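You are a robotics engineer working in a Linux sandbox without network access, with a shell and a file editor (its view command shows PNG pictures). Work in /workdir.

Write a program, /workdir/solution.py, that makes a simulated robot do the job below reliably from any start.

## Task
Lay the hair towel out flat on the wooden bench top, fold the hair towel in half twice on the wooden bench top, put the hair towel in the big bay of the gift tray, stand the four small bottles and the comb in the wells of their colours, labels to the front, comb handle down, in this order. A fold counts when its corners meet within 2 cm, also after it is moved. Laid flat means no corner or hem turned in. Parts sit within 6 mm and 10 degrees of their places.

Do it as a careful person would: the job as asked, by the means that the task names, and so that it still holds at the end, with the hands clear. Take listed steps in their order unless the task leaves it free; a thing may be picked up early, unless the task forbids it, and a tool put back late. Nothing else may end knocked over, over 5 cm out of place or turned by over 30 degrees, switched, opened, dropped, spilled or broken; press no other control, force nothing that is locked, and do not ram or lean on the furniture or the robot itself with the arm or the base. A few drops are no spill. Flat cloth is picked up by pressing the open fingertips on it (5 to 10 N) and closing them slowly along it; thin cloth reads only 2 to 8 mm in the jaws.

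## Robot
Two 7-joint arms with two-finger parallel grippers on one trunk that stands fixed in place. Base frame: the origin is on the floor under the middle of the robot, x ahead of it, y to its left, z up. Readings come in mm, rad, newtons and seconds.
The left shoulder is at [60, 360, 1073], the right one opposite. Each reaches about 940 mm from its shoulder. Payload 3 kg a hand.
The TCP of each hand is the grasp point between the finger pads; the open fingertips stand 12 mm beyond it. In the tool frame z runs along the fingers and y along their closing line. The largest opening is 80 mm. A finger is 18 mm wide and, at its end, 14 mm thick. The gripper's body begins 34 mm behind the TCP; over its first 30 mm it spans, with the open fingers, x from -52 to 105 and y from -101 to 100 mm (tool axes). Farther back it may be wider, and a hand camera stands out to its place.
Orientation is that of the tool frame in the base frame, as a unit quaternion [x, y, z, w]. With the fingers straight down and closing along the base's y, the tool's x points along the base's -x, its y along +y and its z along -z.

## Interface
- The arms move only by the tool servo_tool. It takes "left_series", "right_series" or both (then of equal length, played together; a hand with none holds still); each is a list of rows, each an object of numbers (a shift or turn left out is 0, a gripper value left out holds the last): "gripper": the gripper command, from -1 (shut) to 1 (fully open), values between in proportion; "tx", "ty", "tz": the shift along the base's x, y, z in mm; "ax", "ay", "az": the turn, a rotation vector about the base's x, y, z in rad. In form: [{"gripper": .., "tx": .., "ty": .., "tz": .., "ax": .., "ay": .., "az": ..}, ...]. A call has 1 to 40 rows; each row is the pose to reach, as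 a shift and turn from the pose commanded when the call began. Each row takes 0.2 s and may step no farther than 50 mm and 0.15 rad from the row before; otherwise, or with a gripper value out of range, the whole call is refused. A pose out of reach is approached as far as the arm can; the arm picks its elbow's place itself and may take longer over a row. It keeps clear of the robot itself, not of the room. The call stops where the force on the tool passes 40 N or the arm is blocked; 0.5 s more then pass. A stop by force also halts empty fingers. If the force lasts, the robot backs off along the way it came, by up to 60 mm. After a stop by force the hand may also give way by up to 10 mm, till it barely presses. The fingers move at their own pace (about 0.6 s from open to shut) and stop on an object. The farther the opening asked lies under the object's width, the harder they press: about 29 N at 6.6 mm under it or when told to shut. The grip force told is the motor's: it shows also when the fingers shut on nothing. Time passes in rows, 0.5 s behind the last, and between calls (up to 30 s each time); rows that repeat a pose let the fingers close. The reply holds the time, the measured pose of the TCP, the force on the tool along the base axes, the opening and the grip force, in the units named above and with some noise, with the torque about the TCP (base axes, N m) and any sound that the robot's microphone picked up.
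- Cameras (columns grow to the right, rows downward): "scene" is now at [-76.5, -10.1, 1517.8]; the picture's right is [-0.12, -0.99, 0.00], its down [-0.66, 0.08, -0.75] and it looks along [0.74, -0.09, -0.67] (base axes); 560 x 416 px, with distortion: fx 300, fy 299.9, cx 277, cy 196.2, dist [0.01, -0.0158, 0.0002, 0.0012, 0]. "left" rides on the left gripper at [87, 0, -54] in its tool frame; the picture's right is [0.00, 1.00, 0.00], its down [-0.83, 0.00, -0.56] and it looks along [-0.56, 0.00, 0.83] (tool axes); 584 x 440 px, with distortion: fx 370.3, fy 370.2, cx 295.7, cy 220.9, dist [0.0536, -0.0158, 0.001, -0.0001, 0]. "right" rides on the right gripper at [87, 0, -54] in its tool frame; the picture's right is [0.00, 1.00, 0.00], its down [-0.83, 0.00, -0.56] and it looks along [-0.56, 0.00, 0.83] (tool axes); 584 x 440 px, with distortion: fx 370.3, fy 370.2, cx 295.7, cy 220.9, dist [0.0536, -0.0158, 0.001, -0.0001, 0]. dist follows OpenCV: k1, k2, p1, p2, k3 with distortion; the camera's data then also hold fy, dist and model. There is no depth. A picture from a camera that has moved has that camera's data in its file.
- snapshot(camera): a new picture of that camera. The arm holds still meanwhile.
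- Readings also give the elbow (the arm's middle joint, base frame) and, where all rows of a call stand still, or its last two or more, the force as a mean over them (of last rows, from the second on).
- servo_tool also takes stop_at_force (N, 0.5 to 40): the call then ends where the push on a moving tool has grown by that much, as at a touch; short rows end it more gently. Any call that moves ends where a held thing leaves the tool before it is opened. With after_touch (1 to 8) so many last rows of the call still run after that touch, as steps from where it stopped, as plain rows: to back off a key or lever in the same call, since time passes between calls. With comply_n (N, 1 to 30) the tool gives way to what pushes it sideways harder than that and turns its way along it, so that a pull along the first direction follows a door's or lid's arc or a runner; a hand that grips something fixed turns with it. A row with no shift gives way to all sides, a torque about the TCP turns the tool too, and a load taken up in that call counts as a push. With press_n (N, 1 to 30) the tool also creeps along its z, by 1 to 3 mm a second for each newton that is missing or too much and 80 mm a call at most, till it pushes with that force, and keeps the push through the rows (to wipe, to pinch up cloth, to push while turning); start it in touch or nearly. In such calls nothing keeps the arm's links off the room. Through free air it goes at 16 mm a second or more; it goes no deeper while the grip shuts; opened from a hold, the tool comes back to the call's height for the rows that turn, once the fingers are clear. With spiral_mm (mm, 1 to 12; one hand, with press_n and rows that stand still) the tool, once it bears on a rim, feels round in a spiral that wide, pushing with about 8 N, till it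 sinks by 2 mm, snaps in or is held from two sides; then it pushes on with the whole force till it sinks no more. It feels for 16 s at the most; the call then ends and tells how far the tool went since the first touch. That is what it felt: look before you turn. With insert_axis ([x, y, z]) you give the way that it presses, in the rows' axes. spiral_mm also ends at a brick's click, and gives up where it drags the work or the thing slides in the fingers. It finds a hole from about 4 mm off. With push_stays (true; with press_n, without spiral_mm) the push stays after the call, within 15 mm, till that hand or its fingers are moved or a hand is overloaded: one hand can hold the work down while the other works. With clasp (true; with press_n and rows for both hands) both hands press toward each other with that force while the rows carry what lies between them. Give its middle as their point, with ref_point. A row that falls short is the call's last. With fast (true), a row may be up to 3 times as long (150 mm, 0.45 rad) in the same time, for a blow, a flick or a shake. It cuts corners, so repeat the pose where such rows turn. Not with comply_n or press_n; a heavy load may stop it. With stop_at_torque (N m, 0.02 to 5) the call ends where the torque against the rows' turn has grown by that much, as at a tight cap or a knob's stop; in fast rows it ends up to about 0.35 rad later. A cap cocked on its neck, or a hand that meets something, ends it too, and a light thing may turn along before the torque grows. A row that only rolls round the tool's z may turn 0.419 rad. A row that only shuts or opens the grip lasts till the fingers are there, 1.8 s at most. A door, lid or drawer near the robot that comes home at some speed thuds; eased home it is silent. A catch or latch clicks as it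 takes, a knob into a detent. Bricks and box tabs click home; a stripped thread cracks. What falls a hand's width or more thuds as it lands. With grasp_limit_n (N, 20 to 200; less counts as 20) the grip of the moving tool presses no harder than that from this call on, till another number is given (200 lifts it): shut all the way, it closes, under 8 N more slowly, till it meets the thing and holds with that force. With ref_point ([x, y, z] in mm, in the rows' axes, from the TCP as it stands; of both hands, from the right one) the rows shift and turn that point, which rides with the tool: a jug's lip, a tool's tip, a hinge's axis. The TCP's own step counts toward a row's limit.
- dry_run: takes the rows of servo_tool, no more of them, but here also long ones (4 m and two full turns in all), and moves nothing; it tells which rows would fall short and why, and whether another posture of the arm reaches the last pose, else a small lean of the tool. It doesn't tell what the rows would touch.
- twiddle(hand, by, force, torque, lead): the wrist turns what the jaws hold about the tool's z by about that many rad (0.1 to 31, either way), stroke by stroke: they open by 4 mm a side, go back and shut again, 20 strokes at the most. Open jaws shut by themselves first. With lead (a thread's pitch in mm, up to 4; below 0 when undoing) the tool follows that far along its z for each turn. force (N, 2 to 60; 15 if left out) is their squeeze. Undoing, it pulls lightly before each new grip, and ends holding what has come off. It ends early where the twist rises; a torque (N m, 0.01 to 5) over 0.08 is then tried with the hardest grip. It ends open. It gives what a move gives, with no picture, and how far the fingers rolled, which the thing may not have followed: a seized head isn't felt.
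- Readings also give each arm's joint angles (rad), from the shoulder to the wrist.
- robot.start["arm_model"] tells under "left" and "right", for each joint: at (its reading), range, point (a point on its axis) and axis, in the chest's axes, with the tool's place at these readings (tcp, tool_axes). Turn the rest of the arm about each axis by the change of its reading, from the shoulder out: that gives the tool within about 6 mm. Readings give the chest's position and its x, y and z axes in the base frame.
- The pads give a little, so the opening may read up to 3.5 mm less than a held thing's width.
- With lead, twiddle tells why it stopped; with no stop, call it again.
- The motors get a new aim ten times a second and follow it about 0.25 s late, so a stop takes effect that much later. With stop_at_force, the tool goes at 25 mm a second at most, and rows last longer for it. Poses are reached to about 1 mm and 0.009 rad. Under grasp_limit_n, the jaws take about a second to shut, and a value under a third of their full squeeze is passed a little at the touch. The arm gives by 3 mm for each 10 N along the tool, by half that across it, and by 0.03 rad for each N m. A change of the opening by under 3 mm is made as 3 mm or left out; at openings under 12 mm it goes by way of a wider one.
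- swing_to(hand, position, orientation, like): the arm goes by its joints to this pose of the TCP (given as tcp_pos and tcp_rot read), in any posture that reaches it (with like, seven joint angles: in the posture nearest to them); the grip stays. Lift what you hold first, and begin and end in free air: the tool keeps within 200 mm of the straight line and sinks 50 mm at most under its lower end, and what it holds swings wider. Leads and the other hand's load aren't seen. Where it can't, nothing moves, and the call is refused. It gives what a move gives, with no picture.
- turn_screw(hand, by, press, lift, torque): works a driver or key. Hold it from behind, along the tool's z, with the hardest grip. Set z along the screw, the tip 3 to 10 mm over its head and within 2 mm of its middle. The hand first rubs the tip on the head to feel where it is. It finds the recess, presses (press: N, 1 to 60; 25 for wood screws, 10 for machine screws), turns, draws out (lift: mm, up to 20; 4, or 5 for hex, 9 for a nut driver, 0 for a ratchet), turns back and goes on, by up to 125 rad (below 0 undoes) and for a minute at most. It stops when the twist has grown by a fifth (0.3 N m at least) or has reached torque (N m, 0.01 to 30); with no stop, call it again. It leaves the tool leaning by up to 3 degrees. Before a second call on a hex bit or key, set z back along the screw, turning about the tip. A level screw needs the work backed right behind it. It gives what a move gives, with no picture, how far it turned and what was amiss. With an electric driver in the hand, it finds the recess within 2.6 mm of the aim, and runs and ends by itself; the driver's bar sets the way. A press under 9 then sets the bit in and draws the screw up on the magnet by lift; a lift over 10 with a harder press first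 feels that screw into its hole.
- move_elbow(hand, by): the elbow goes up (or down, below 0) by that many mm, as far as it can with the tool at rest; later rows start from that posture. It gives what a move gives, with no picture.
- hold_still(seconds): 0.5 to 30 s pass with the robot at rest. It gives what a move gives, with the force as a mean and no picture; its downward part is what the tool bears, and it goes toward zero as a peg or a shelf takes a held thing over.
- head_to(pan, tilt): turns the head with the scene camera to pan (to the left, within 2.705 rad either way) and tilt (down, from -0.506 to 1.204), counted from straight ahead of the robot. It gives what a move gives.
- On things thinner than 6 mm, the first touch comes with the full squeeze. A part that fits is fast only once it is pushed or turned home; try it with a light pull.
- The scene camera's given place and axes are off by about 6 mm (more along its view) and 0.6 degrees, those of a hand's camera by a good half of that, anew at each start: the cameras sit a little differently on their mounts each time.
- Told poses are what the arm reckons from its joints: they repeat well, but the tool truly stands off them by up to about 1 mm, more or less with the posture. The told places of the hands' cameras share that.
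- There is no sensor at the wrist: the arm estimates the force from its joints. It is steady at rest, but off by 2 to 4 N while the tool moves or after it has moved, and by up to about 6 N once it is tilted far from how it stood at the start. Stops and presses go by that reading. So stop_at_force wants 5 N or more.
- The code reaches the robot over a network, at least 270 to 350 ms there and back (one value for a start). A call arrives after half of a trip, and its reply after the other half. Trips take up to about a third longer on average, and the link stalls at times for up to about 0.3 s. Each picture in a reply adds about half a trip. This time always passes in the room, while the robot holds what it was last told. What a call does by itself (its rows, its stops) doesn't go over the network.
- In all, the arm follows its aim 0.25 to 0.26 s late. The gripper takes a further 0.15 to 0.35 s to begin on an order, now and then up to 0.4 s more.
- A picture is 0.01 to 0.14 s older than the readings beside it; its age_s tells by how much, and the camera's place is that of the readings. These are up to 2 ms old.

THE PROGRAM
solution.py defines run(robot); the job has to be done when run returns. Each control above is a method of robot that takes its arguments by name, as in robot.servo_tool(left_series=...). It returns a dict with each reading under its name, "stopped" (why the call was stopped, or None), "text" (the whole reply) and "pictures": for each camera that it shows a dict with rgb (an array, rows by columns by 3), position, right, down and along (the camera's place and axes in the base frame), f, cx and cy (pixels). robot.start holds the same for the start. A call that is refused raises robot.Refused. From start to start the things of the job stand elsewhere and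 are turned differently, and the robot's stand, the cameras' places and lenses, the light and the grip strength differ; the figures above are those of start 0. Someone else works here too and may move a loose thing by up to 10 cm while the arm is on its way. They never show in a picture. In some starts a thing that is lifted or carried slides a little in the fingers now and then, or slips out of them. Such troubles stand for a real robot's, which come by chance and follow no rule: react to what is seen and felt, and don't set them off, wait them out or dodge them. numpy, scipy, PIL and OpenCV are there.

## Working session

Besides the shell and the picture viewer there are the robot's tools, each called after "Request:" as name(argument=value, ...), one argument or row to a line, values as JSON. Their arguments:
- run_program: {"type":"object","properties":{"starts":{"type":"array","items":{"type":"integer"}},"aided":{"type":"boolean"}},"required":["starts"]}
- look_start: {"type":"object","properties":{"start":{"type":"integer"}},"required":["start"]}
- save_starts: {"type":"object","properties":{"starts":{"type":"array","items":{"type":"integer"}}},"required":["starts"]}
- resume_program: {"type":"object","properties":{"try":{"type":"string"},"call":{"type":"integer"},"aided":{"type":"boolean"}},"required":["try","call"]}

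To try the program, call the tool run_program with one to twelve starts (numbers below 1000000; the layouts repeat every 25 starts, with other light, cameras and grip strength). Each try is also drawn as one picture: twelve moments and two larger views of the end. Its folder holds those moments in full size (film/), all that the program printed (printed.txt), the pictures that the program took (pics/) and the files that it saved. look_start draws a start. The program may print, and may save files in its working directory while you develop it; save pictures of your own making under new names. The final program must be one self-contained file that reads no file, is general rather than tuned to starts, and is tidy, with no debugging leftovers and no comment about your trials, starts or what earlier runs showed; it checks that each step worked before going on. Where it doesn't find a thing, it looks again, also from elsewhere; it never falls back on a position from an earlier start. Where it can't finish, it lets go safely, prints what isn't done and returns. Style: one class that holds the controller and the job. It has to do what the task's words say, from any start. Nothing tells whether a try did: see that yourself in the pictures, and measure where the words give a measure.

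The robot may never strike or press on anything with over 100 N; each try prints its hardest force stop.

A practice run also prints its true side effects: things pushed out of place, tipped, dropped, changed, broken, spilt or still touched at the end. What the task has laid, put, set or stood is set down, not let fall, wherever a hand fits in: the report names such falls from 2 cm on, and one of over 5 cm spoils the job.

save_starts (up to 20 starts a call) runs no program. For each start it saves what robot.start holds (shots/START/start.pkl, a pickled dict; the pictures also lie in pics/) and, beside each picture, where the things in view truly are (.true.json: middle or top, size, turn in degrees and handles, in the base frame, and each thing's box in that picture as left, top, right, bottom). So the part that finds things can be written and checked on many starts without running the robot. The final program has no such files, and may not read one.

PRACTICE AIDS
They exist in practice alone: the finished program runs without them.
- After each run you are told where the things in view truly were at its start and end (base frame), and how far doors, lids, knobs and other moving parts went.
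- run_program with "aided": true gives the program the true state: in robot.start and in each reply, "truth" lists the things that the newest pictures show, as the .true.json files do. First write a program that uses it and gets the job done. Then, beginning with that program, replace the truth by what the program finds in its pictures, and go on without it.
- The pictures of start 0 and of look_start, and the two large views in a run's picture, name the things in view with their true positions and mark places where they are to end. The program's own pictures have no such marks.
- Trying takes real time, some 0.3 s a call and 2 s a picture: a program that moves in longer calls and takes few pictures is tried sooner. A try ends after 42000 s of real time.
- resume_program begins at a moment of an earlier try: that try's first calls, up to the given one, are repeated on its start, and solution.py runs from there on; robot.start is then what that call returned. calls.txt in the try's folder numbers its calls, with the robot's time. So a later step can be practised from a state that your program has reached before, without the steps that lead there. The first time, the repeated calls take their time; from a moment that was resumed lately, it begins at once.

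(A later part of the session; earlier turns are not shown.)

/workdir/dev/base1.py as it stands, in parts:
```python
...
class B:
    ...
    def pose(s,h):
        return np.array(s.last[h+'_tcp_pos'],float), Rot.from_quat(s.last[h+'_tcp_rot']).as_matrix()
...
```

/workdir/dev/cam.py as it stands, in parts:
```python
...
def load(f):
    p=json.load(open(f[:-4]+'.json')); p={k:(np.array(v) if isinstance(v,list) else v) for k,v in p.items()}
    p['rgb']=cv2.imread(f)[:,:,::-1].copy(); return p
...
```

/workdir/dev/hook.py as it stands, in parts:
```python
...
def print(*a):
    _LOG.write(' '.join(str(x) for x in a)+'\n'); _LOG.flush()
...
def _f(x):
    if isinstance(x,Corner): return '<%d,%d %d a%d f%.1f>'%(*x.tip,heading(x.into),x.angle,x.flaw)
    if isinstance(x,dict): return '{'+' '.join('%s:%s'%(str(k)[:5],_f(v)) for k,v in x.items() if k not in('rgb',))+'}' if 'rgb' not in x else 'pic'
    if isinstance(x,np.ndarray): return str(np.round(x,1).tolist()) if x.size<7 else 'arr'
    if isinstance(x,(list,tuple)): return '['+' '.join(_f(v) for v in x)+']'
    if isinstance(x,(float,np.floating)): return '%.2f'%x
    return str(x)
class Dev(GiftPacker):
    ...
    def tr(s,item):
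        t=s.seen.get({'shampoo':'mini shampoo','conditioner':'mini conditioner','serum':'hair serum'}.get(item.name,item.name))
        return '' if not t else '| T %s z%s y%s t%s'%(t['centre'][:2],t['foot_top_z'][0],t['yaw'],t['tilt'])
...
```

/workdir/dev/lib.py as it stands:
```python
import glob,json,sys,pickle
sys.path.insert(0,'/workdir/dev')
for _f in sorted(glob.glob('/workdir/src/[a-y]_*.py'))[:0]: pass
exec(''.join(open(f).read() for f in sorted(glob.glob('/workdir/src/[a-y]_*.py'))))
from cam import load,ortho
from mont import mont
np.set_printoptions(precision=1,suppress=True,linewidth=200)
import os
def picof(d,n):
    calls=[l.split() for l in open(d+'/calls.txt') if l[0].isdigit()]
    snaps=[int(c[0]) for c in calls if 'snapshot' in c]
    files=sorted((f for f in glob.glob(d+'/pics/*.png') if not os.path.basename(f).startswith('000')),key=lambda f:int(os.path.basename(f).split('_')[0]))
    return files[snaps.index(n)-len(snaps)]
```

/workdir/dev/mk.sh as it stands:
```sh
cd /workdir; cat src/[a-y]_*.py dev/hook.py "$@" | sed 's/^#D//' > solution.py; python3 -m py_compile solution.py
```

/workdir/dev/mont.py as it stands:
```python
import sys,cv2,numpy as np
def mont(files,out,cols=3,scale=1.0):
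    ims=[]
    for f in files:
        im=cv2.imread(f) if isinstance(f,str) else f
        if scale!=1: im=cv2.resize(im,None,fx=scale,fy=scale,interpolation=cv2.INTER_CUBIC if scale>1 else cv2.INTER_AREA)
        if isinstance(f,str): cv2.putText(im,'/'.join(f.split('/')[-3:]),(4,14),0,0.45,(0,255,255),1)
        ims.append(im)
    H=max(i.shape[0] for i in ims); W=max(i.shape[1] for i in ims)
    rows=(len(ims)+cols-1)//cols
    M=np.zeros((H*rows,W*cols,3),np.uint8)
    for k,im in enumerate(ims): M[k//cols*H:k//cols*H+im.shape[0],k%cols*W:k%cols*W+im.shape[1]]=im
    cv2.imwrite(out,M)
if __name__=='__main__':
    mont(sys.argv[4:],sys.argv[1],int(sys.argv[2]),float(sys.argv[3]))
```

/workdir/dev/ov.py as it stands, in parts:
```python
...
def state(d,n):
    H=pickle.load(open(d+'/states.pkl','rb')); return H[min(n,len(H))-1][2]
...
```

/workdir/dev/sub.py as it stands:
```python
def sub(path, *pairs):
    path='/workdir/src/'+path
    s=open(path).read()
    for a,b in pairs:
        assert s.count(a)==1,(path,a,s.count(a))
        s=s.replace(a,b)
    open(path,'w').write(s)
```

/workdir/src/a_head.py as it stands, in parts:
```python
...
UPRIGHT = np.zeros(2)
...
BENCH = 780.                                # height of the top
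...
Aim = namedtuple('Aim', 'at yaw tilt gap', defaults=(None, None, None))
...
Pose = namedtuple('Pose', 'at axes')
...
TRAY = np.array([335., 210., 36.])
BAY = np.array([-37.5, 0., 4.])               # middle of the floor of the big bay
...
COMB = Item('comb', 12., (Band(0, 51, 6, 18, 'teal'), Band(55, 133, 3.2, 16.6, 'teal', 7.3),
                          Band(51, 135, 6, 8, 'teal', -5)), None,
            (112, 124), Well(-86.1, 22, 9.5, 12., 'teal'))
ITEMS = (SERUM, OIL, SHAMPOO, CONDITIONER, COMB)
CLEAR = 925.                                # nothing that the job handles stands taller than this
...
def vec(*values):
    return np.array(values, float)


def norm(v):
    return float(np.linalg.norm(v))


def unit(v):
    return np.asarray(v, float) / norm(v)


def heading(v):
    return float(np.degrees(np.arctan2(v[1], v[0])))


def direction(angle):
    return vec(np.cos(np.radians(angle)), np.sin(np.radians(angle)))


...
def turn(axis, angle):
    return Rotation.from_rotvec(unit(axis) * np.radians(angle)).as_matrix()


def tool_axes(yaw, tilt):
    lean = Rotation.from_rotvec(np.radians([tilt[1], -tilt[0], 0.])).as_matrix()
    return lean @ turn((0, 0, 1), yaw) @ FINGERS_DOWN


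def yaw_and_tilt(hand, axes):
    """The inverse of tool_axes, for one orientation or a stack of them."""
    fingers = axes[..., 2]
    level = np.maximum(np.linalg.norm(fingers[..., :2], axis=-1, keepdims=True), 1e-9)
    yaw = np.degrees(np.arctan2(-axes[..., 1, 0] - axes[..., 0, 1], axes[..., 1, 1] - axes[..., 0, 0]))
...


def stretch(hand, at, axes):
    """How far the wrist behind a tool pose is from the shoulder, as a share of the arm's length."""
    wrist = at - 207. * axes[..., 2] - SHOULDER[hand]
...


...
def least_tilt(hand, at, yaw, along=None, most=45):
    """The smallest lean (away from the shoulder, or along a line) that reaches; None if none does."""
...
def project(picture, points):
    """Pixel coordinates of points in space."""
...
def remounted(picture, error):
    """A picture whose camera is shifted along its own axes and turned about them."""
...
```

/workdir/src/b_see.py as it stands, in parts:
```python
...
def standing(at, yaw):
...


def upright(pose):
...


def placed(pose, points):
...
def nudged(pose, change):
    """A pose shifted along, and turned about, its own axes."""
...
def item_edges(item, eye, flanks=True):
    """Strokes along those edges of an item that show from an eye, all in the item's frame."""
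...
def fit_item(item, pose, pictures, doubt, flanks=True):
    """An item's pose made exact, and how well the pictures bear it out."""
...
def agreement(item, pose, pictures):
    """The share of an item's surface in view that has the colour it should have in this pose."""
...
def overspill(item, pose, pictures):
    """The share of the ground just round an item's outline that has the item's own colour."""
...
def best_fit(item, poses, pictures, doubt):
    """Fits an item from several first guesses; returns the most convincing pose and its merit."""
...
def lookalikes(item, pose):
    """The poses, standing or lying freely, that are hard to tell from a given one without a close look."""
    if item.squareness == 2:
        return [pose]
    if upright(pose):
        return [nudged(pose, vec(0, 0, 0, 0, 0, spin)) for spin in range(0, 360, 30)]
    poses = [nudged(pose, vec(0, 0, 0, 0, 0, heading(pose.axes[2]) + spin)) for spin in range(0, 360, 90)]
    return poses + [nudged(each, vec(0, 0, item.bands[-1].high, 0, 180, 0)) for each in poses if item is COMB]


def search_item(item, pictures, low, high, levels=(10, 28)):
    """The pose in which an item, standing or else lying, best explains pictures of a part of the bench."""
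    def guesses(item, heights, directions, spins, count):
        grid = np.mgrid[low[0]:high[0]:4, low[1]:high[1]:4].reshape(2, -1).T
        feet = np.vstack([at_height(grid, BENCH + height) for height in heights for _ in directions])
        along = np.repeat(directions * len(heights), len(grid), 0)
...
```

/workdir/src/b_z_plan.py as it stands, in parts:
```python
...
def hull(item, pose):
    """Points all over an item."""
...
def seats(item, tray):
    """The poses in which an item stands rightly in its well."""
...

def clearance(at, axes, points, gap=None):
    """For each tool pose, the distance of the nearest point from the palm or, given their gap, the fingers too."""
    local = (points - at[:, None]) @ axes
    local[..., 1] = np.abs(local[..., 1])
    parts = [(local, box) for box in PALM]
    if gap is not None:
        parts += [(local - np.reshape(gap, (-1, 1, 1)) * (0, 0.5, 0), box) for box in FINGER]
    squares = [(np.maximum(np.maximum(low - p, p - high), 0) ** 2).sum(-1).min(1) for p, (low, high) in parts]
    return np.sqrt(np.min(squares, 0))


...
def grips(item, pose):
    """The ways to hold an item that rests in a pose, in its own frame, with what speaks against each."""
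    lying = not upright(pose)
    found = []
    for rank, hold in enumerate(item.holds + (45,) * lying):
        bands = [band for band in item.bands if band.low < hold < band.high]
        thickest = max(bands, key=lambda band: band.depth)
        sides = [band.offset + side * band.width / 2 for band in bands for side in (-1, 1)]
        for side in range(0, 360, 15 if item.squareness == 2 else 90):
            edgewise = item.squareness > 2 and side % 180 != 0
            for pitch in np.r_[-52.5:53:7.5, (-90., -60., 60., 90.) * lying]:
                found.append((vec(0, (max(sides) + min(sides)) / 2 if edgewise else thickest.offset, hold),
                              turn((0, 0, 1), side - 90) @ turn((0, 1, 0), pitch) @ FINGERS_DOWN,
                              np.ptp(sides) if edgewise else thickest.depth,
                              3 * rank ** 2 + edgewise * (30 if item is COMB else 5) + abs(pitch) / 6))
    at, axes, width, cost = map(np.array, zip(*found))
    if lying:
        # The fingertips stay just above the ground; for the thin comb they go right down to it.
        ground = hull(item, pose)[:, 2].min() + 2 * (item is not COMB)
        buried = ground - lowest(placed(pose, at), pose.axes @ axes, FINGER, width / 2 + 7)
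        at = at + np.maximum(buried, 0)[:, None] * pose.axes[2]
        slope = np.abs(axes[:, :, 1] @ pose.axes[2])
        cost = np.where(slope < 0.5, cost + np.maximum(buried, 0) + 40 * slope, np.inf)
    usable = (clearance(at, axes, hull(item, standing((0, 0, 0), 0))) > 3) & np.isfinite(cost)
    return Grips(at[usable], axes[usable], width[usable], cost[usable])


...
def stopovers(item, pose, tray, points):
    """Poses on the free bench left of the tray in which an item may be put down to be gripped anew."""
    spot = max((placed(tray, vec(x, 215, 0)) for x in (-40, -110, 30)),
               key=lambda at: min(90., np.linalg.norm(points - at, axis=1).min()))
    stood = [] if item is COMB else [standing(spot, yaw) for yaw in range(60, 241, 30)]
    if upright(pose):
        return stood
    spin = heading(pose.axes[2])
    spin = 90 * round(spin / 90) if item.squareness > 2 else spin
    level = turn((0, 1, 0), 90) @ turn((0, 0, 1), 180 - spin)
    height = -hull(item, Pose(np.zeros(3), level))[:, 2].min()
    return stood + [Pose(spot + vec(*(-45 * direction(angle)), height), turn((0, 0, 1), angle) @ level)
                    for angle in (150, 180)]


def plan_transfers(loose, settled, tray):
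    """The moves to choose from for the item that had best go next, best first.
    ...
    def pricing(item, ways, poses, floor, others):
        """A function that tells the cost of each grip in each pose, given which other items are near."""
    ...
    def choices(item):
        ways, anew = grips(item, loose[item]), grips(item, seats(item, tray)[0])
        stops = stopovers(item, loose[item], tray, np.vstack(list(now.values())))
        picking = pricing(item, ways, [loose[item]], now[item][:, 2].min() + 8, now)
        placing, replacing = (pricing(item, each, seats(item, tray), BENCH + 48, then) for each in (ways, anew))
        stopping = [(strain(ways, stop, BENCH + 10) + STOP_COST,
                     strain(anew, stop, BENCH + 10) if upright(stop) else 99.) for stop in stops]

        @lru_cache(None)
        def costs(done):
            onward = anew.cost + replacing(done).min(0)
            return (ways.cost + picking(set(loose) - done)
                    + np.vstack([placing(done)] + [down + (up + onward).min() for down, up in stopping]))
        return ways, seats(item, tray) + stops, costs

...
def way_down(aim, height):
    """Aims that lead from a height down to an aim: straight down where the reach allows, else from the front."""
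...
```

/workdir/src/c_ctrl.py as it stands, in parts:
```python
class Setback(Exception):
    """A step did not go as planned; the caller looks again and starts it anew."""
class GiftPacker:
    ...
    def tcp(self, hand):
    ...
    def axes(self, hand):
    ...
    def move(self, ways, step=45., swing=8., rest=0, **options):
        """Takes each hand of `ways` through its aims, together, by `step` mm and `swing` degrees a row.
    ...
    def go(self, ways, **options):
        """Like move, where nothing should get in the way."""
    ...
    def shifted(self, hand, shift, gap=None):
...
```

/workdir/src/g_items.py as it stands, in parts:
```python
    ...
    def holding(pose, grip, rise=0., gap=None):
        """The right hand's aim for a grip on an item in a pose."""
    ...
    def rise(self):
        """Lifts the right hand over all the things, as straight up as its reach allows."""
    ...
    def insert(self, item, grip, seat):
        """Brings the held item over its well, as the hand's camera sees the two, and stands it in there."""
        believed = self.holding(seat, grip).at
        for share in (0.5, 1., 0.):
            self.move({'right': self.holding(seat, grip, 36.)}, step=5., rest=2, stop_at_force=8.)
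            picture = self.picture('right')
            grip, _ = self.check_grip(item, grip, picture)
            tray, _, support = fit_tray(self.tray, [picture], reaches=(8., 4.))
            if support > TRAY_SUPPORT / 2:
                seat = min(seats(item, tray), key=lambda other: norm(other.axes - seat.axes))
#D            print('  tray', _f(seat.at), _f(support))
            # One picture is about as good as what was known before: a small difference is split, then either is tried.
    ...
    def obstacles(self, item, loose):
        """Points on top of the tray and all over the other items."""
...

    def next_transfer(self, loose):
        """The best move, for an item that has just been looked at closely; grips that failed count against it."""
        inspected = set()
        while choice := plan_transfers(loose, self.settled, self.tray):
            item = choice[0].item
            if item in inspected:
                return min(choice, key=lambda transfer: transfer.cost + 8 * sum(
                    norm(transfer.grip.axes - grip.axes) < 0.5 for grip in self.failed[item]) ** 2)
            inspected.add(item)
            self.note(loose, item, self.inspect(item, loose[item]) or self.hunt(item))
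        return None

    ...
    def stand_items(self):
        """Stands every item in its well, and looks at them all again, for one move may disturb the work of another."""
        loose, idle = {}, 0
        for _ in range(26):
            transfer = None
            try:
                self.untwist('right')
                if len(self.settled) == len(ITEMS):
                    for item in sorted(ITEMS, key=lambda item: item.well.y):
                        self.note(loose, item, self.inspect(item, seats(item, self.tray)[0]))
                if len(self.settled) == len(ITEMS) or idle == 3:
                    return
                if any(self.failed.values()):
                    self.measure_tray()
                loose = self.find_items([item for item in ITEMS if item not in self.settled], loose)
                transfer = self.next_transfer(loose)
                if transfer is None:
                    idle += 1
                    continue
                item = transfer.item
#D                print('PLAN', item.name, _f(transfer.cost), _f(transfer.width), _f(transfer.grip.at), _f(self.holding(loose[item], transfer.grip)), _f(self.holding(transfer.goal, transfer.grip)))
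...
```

```bash
cd /workdir && sed -n 86,100p runs/052_start640/log.txt | cut -c1-200; sed -n '/^2[0-3][0-9]/p' runs/052_start640/calls.txt | cut -c1-100 | sed -n 5,40p; cat dev/cam.py
```

```text
  traysupport 0.61
#216 t424 measure_tray [] -> None | w 80.0 79.4 | 
  not kept comb [1.6, 1.5, 3.1] 0.01
  search comb [656.5, -430.0, 785.8] [0.9, -0.4, -0.1] 75.29 0.59
  inspect comb [655.9, -431.9, 791.5] [52.1, -21.7, -10.1] 156.86 0.27 0.00 0.00 | T [717.0, -455.0] z780.0 y67.0 t94
  inspect comb [655.9, -431.4, 790.6] [52.1, -21.5, -10.6] 157.39 0.26 0.00 0.00 | T [717.0, -455.0] z780.0 y67.0 t94
PLAN comb 189.32 24.60 [-6.5, 3.3, 110.8] [[758.9, -470.3, 776.5] 157.58 [-9.8, 4.1] None] [[606.7, 6.5, 789.5] -30.00 [0.0, 0.0] None]
  hover comb [-1.1, 0.3, 0.2] 0.06 1.00 | T [717.0, -455.0] z780.0 y67.0 t94
   #231 stopped stopped in row 3 (right hand): the force on the tool changed by as much as was asked; the commanded pose now l
#231 t455 transfer  -> !! stopped in row 3 (right hand): the force on the tool changed | w 80.0 38.2 | 
Standing the things in their wells: stopped in row 3 (right hand): the force on the tool changed by as much as was asked; the commanded pose now lies on the row's line, as far along as the tool got.
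  traysupport 0.61
#241 t479 measure_tray [] -> None | w 80.0 80.0 | 
  inspect comb [655.6, -431.2, 790.5] [52.0, -21.5, -10.7] 157.58 0.25 0.00 0.00 | T [717.0, -455.0] z780.0 y67.0 t94
PLAN comb 188.54 24.60 [-6.4, 3.3, 110.8] [[758.6, -470.2, 776.3] -22.48 [-9.9, 4.1] None] [[607.2, 6.8, 789.4] 150.00 [0.0, 0.0] None]
204 398.9 s snapshot
205 400.9 s servo_tool
206 402.7 s hold_still
207 404.5 s hold_still
208 406.9 s servo_tool
209 409.5 s servo_tool
210 409.8 s snapshot
211 416.0 s servo_tool
212 416.3 s snapshot
213 421.2 s servo_tool
214 421.5 s snapshot
215 424.3 s servo_tool
216 424.6 s snapshot
217 428.0 s servo_tool
218 428.3 s snapshot
219 431.4 s servo_tool
220 431.7 s snapshot
221 437.8 s servo_tool
222 438.1 s snapshot
223 441.6 s servo_tool
224 441.9 s snapshot
225 443.7 s servo_tool
226 444.0 s snapshot
227 447.5 s servo_tool
228 447.8 s snapshot
229 452.2 s servo_tool
230 452.5 s snapshot
231 454.9 s servo_tool
232 456.6 s hold_still
233 459.1 s servo_tool
234 464.4 s servo_tool
235 464.7 s snapshot
236 471.1 s servo_tool
237 471.4 s snapshot
238 476.3 s servo_tool
239 476.6 s snapshot
import json,numpy as np,cv2,glob,os
def load(f):
    p=json.load(open(f[:-4]+'.json')); p={k:(np.array(v) if isinstance(v,list) else v) for k,v in p.items()}
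    p['rgb']=cv2.imread(f)[:,:,::-1].copy(); return p
def proj(p,X):
    R=np.array([p['right'],p['down'],p['along']]); c=(np.asarray(X,float)-p['position'])@R.T
    z=np.maximum(c[...,2],1e-3); x=c[...,0]/z; y=c[...,1]/z; k1,k2,p1,p2,k3=p['dist']; r2=np.minimum(x*x+y*y,2.5); f=1+k1*r2+k2*r2*r2+k3*r2**3
    return np.stack([p['f']*(x*f+2*p1*x*y+p2*(r2+2*x*x))+p['cx'],p['fy']*(y*f+p1*(r2+2*y*y)+2*p2*x*y)+p['cy']],-1)
def ortho(p,x0,x1,y0,y1,z=785,res=1.0):
    xs=np.arange(x1,x0,-res); ys=np.arange(y1,y0,-res)
    X,Y=np.meshgrid(xs,ys,indexing='ij'); uv=proj(p,np.stack([X,Y,np.full_like(X,z)],-1)).astype(np.float32)
    return cv2.remap(p['rgb'],uv[...,0],uv[...,1],cv2.INTER_LINEAR)
```

```bash
cd /workdir && cat >> dev/lib.py <<'E'
def pic(d,n):
    H=pickle.load(open(d+'/states.pkl','rb')); st=H[min(n,len(H)-1)][2]
    p=load(picof(d,n)); p['cast']=st['cast']['right']
    return remounted(p,st['mount']['right'])
def draw(p,item,pose,col=(255,0,0),im=None,k=2):
    if im is None: im=cv2.resize(np.clip(p['rgb']*1.6,0,255).astype(np.uint8),None,fx=k,fy=k,interpolation=cv2.INTER_CUBIC)
    e=item_edges(item,(p['position']-pose.at)@pose.axes)
    for u,v in project(p,placed(pose,e[:,0])): cv2.circle(im,(int((u+.5)*k),int((v+.5)*k)),1,col,-1)
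    return im
E
cat > /tmp/p.py <<'E'
exec(open('dev/lib.py').read())
d='runs/052_start640'
P=[pic(d,222),pic(d,224)]
ax=unit(vec(0.9,-0.4,-0.064))
tip=Rotation.align_vectors([ax,(0,0,1)],[(0,0,1),(1,0,0)],weights=[100,1])[0].as_matrix()
for z in (791,786):
  g=Pose(vec(656.5,-430,z),tip)
  for q in lookalikes(COMB,g):
    p,s=fit_item(COMB,q,P,(4,4,4,3,3,0))
    print(z,q.axes[2],p.at,p.axes[:,2]*57.3,round(s,2),round(agreement(COMB,p,P),2),round(overspill(COMB,p,P),3))
p,m=best_fit(COMB,lookalikes(COMB,Pose(vec(656.5,-430,791),tip)),P,(4,4,4,3,3,0))
cv2.imwrite('/tmp/m.png',np.hstack([draw(x,COMB,p) for x in P])[::,::,::-1])
E
python3 /tmp/p.py
```

```text
791 [ 1.   0.  -0.1] [ 655.1 -432.7  792.1] [ 53.8 -19.2  -4.6] 0.5 0.85 0.008
791 [ 0.  -1.  -0.1] [ 658.1 -427.   785. ] [ 51.7 -24.7   1.6] 0.51 0.92 0.34
791 [-1.  -0.  -0.1] [ 655.1 -431.8  793.6] [ 52.5 -22.6  -3.9] 0.65 0.9 0.0
791 [-0.   1.  -0.1] [ 657.6 -426.6  785.4] [ 51.9 -24.3  -1.2] 0.43 0.94 0.332
791 [-1.   0.   0.1] [ 782.9 -477.   775.3] [-53.4  20.3   4.9] 0.49 0.84 0.082
791 [-0.  -1.   0.1] [ 779.  -482.8  782. ] [-52.   23.8   3.1] 0.47 0.88 0.363
791 [ 1.  -0.   0.1] [ 781.7 -477.7  779.6] [-54.6  16.9   4.1] 0.4 0.84 0.07
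791 [0.  1.  0.1] [ 781.  -482.3  779.2] [-51.8  24.4   0.1] 0.45 0.86 0.374
786 [ 1.   0.  -0.1] [ 655.4 -431.8  792.4] [ 52.  -24.   -0.3] 0.53 0.73 0.095
786 [ 0.  -1.  -0.1] [ 656.8 -426.   786.6] [ 51.4 -23.1 -10.6] 0.42 0.82 0.467
786 [-1.  -0.  -0.1] [ 655.2 -431.8  793. ] [ 52.5 -22.6  -3.7] 0.68 0.9 0.0
786 [-0.   1.  -0.1] [ 657.4 -425.2  784.9] [ 49.8 -28.1   3.7] 0.41 0.92 0.258
786 [-1.   0.   0.1] [ 781.5 -477.1  777.5] [-53.7  19.    5.9] 0.43 0.83 0.078
786 [-0.  -1.   0.1] [ 783.1 -481.6  763.9] [-51.9  24.2   2. ] 0.48 0.79 0.534
786 [ 1.  -0.   0.1] [ 781.2 -484.4  777.7] [-52.8  22.2   1.2] 0.5 0.79 0.145
786 [0.  1.  0.1] [ 781.1 -481.8  773. ] [-51.8  24.1   3.5] 0.47 0.87 0.409
```

View /tmp/m.png

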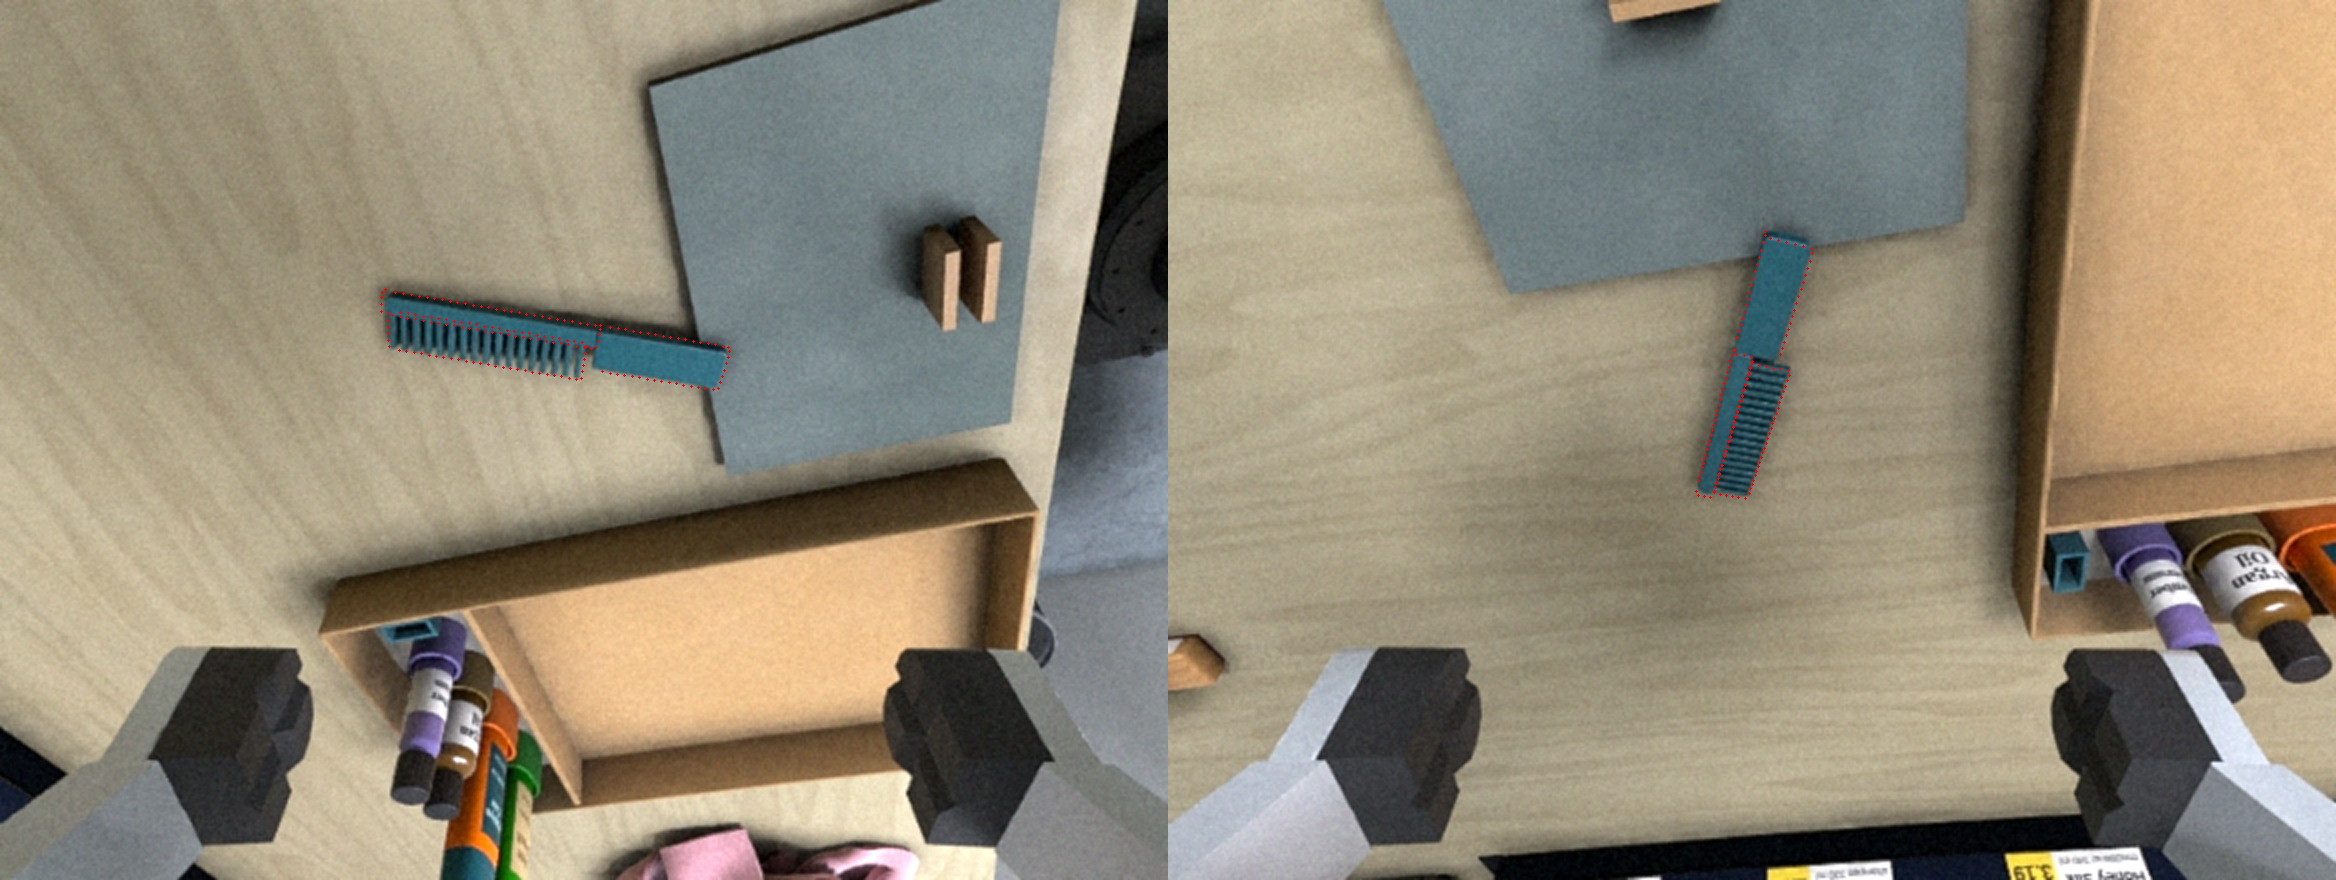

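```bash
cd /workdir && cp -r src src_v052 && cat > /tmp/e.py <<'E'
exec(open('dev/sub.py').read())
sub('b_see.py',
("""    poses = [nudged(pose, vec(0, 0, 0, 0, 0, heading(pose.axes[2]) + spin)) for spin in range(0, 360, 90)]
    return poses + [nudged(each, vec(0, 0, item.bands[-1].high, 0, 180, 0)) for each in poses if item is COMB]
""","""    poses = [nudged(pose, vec(0, 0, 0, 0, 0, heading(pose.axes[2]) + spin)) for spin in range(0, 360, 90)]
    if item is not COMB:
        return poses
    # The comb may also lie the other way round, and either of its ends may be higher or lower than it seems.
    length = item.bands[-1].high
    poses += [nudged(each, vec(0, 0, length, 0, 180, 0)) for each in poses]
    return poses[1::2] + [nudged(each, vec(foot, 0, 0, 0, np.degrees((top - foot) / length), 0))
                          for each in poses[::2] for foot, top in product((0, -8, 8), repeat=2)]
"""))
sub('b_z_plan.py',
("""def clearance(at,""",'''def entries(item, tray):
    """The poses in which an item may be let go in its well; the comb may lean to the robot, and rights itself."""
    poses = seats(item, tray)
    return poses + [pose._replace(axes=turn(tray.axes[:, 1], -6) @ pose.axes) for pose in poses if item is COMB]


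def clearance(at,'''),
("""        ground = hull(item, pose)[:, 2].min() + 2 * (item is not COMB)""",
 """        ground = max(hull(item, pose)[:, 2].min(), BENCH) + 2 * (item is not COMB)"""),
("""    return stood + [Pose(spot + vec(*(-45 * direction(angle)), height), turn((0, 0, 1), angle) @ level)
                    for angle in (150, 180)]""",
"""    return stood + [Pose(spot + vec(*(-item.bands[-1].high / 2 * direction(angle)), height),
                         turn((0, 0, 1), angle) @ level) for angle in (150, 180)]"""),
("""        placing, replacing = (pricing(item, each, seats(item, tray), BENCH + 48, then) for each in (ways, anew))
""","""        placing, replacing = (pricing(item, each, entries(item, tray), BENCH + 48, then) for each in (ways, anew))
        leaning = np.array([[300 * norm(pose.axes[:2, 2])] for pose in entries(item, tray)])
"""),
("np.vstack([placing(done)] +","np.vstack([placing(done) + leaning] +"),
("return ways, seats(item, tray) + stops, costs","return ways, entries(item, tray) + stops, costs"))
sub('g_items.py',
("""        believed = self.holding(seat, grip).at
""","""        believed = self.holding(seat, grip).at
        in_tray = Pose((seat.at - self.tray.at) @ self.tray.axes, self.tray.axes.T @ seat.axes)
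"""),
("""                seat = min(seats(item, tray), key=lambda other: norm(other.axes - seat.axes))
""","""                seat = Pose(placed(tray, in_tray.at), tray.axes @ in_tray.axes)
"""),
("""    def next_transfer(self, loose):""",'''    def draw_clear(self, item, pose, obstacles):
        """Draws a lying item, with the shut fingertips on it, to where there is room for them on both sides."""
        at = placed(pose, vec(0, 0, 45)) + (0, 0, item.bands[0].depth / 2 + 12)
        offset = (at - self.tray.at) @ self.tray.axes
        inside = (np.abs(offset[:2]) < TRAY[:2] / 2).all()
        way = (placed(self.tray, BAY if inside else vec(45, np.sign(offset[1]) * 205, 0)) - at) * (1, 1, 0)
        yaws = np.arange(-60., 151., 30.)
        tools = np.tile(at, (len(yaws), 1)), np.array([tool_axes(yaw, UPRIGHT) for yaw in yaws])
        yaw = yaws[np.argmax(clearance(*tools, obstacles) + 3 * clearance(*tools, obstacles, 0.))]
        tilt = least_tilt('right', at, yaw)
        if tilt is None:
            raise Setback(f'the {item.name} lies out of reach')
        self.go({'right': way_down(Aim(at + (0, 0, 15), yaw, tilt, 0.), CLEAR + 50)}, rest=1)
        self.move({'right': Aim(at - (0, 0, 5), yaw, tilt)}, step=3., stop_at_force=5.)
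#D        print('  drag', _f(at), _f(self.tcp('right')), yaw, _f(way), _f(self.state['right_ft_force']), self.tr(item))
        self.go({'right': self.shifted('right', unit(way) * min(norm(way), 25 if inside else 70))}, step=6., press_n=5.)
#D        print('  dragged', _f(self.tcp('right')), _f(self.state['right_ft_force']))
        self.rise()

    def next_transfer(self, loose):'''),
("""        loose, idle = {}, 0
""","""        loose, idle, patience = {}, 0, 3
"""),
("or idle == 3:","or idle == 4:"),
("""                if transfer is None:
                    idle += 1
                    continue
""","""                idle += transfer is None
                stuck = [item for item, pose in loose.items()
                         if not upright(pose) and (transfer is None or len(self.failed[item]) >= patience)]
                if stuck:
                    item, transfer, patience = stuck[0], None, len(self.failed[stuck[0]]) + 2
                    self.draw_clear(item, loose.pop(item), self.obstacles(item, loose))
                if transfer is None:
                    continue
"""))
E
python3 /tmp/e.py; cat > /tmp/p.py <<'E'
exec(open('dev/lib.py').read())
import time
for y0 in (-50,-150,-200,-250):
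  for yaw in (0.,-3,3):
   for dx in (0,):
    tray=standing((705+dx,y0-90,BENCH),yaw)
    level=turn((0,1,0),90)
    p=Pose(vec(732,y0+127,783.),turn((0,0,1),180)@level)
    t=plan_transfers({COMB:p},set(ITEMS[:4]),tray)[0]
    ax=t.goal.axes@t.grip.axes
    print(y0,yaw,round(t.cost),t.goal.at,t.goal.axes[:,2]*57.3,yaw_and_tilt('right',ax),stretch('right',placed(t.goal,t.grip.at),ax).round(3))
d='runs/052_start640'
P=[pic(d,222),pic(d,224)]
for sl in (-.064,-.12,-.18,.03):
  ax=unit(vec(0.9,-0.4,sl))
  tip=Rotation.align_vectors([ax,(0,0,1)],[(0,0,1),(1,0,0)],weights=[100,1])[0].as_matrix()
  t0=time.time(); p,m=best_fit(COMB,lookalikes(COMB,Pose(vec(656.5,-430,786),tip)),P,(4,4,4,3,3,0)); print(p.at,p.axes[:,2]*57.3,m,time.time()-t0)
E
python3 /tmp/p.py
```

```text
-50 0.0 63 [ 833.8 -226.1  784. ] [ 0.   0.  57.3] (np.float64(90.0), array([ 0. , 52.5])) 0.953
-50 -3 190 [813.7  73.1 783. ] [-57.3   0.    0. ] (np.float64(180.0), array([0., 0.])) 0.957
-50 3 63 [ 838.1 -219.2  784. ] [ 0.   0.  57.3] (np.float64(93.0), array([-2.7, 52.4])) 0.972
-150 0.0 67 [ 833.8 -326.1  784. ] [ 0.   0.  57.3] (np.float64(90.0), array([ 0. , 52.5])) 0.97
-150 -3 190 [813.7 -26.9 783. ] [-57.3   0.    0. ] (np.float64(180.0), array([0., 0.])) 0.887
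-150 3 70 [ 838.1 -319.2  784. ] [ 0.   0.  57.3] (np.float64(93.0), array([-2.7, 52.4])) 0.988
-200 0.0 74 [ 833.8 -376.1  784. ] [ 0.   0.  57.3] (np.float64(90.0), array([ 0. , 52.5])) 0.986
-200 -3 190 [813.7 -76.9 783. ] [-57.3   0.    0. ] (np.float64(180.0), array([0., 0.])) 0.857
-200 3 94 [ 838.1 -369.2  784. ] [-6.  -0.3 57. ] (np.float64(95.96092036922747), array([ 1.5, 52.7])) 0.969
-250 0.0 101 [ 833.8 -426.1  784. ] [-6.  0. 57.] (np.float64(92.9609203692275), array([ 4.2, 52.6])) 0.972
-250 -3 190 [ 813.7 -126.9  783. ] [-57.3   0.    0. ] (np.float64(180.0), array([0., 0.])) 0.832
-250 3 103 [ 838.1 -419.2  784. ] [-6.  -0.3 57. ] (np.float64(95.96092036922747), array([ 1.5, 52.7])) 0.988
[ 655.1 -431.7  792.7] [ 52.5 -22.7  -3.6] 0.6201078900915573 0.6335978507995605
[ 655.2 -431.8  793. ] [ 52.5 -22.6  -3.7] 0.60652511232533 0.6090829372406006
[ 655.8 -431.9  791.3] [ 52.1 -21.6 -10.4] 0.2534044108290908 0.6122515201568604
[ 655.1 -431.8  792.8] [ 52.5 -22.7  -3.7] 0.6147194822012226 0.6172409057617188
```

```bash
cd /workdir && python3 - <<'E'
exec(open('dev/sub.py').read())
sub('b_z_plan.py',("vec(x, 215, 0)","vec(x, 228, 0)"))
E
sed -i 's/y0+127/y0+138/' /tmp/p.py; python3 /tmp/p.py | head -12; sh dev/mk.sh dev/b9.py
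```

```text
-50 0.0 58 [ 833.8 -226.1  784. ] [ 0.   0.  57.3] (np.float64(90.0), array([ 0. , 52.5])) 0.953
-50 -3 58 [ 829.1 -232.7  784. ] [ 0.   0.  57.3] (np.float64(87.0), array([ 2.7, 52.4])) 0.935
-50 3 63 [ 838.1 -219.2  784. ] [ 0.   0.  57.3] (np.float64(93.0), array([-2.7, 52.4])) 0.972
-150 0.0 62 [ 833.8 -326.1  784. ] [ 0.   0.  57.3] (np.float64(90.0), array([ 0. , 52.5])) 0.97
-150 -3 58 [ 829.1 -332.7  784. ] [ 0.   0.  57.3] (np.float64(87.0), array([ 2.7, 52.4])) 0.953
-150 3 69 [ 838.1 -319.2  784. ] [ 0.   0.  57.3] (np.float64(93.0), array([-2.7, 52.4])) 0.988
-200 0.0 70 [ 833.8 -376.1  784. ] [ 0.   0.  57.3] (np.float64(90.0), array([ 0. , 52.5])) 0.986
-200 -3 63 [ 829.1 -382.7  784. ] [ 0.   0.  57.3] (np.float64(87.0), array([ 2.7, 52.4])) 0.969
-200 3 94 [ 838.1 -369.2  784. ] [-6.  -0.3 57. ] (np.float64(95.96092036922747), array([ 1.5, 52.7])) 0.969
-250 0.0 96 [ 833.8 -426.1  784. ] [-6.  0. 57.] (np.float64(92.9609203692275), array([ 4.2, 52.6])) 0.972
-250 -3 72 [ 829.1 -432.7  784. ] [ 0.   0.  57.3] (np.float64(87.0), array([ 2.7, 52.4])) 0.989
-250 3 103 [ 838.1 -419.2  784. ] [-6.  -0.3 57. ] (np.float64(95.96092036922747), array([ 1.5, 52.7])) 0.988
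```

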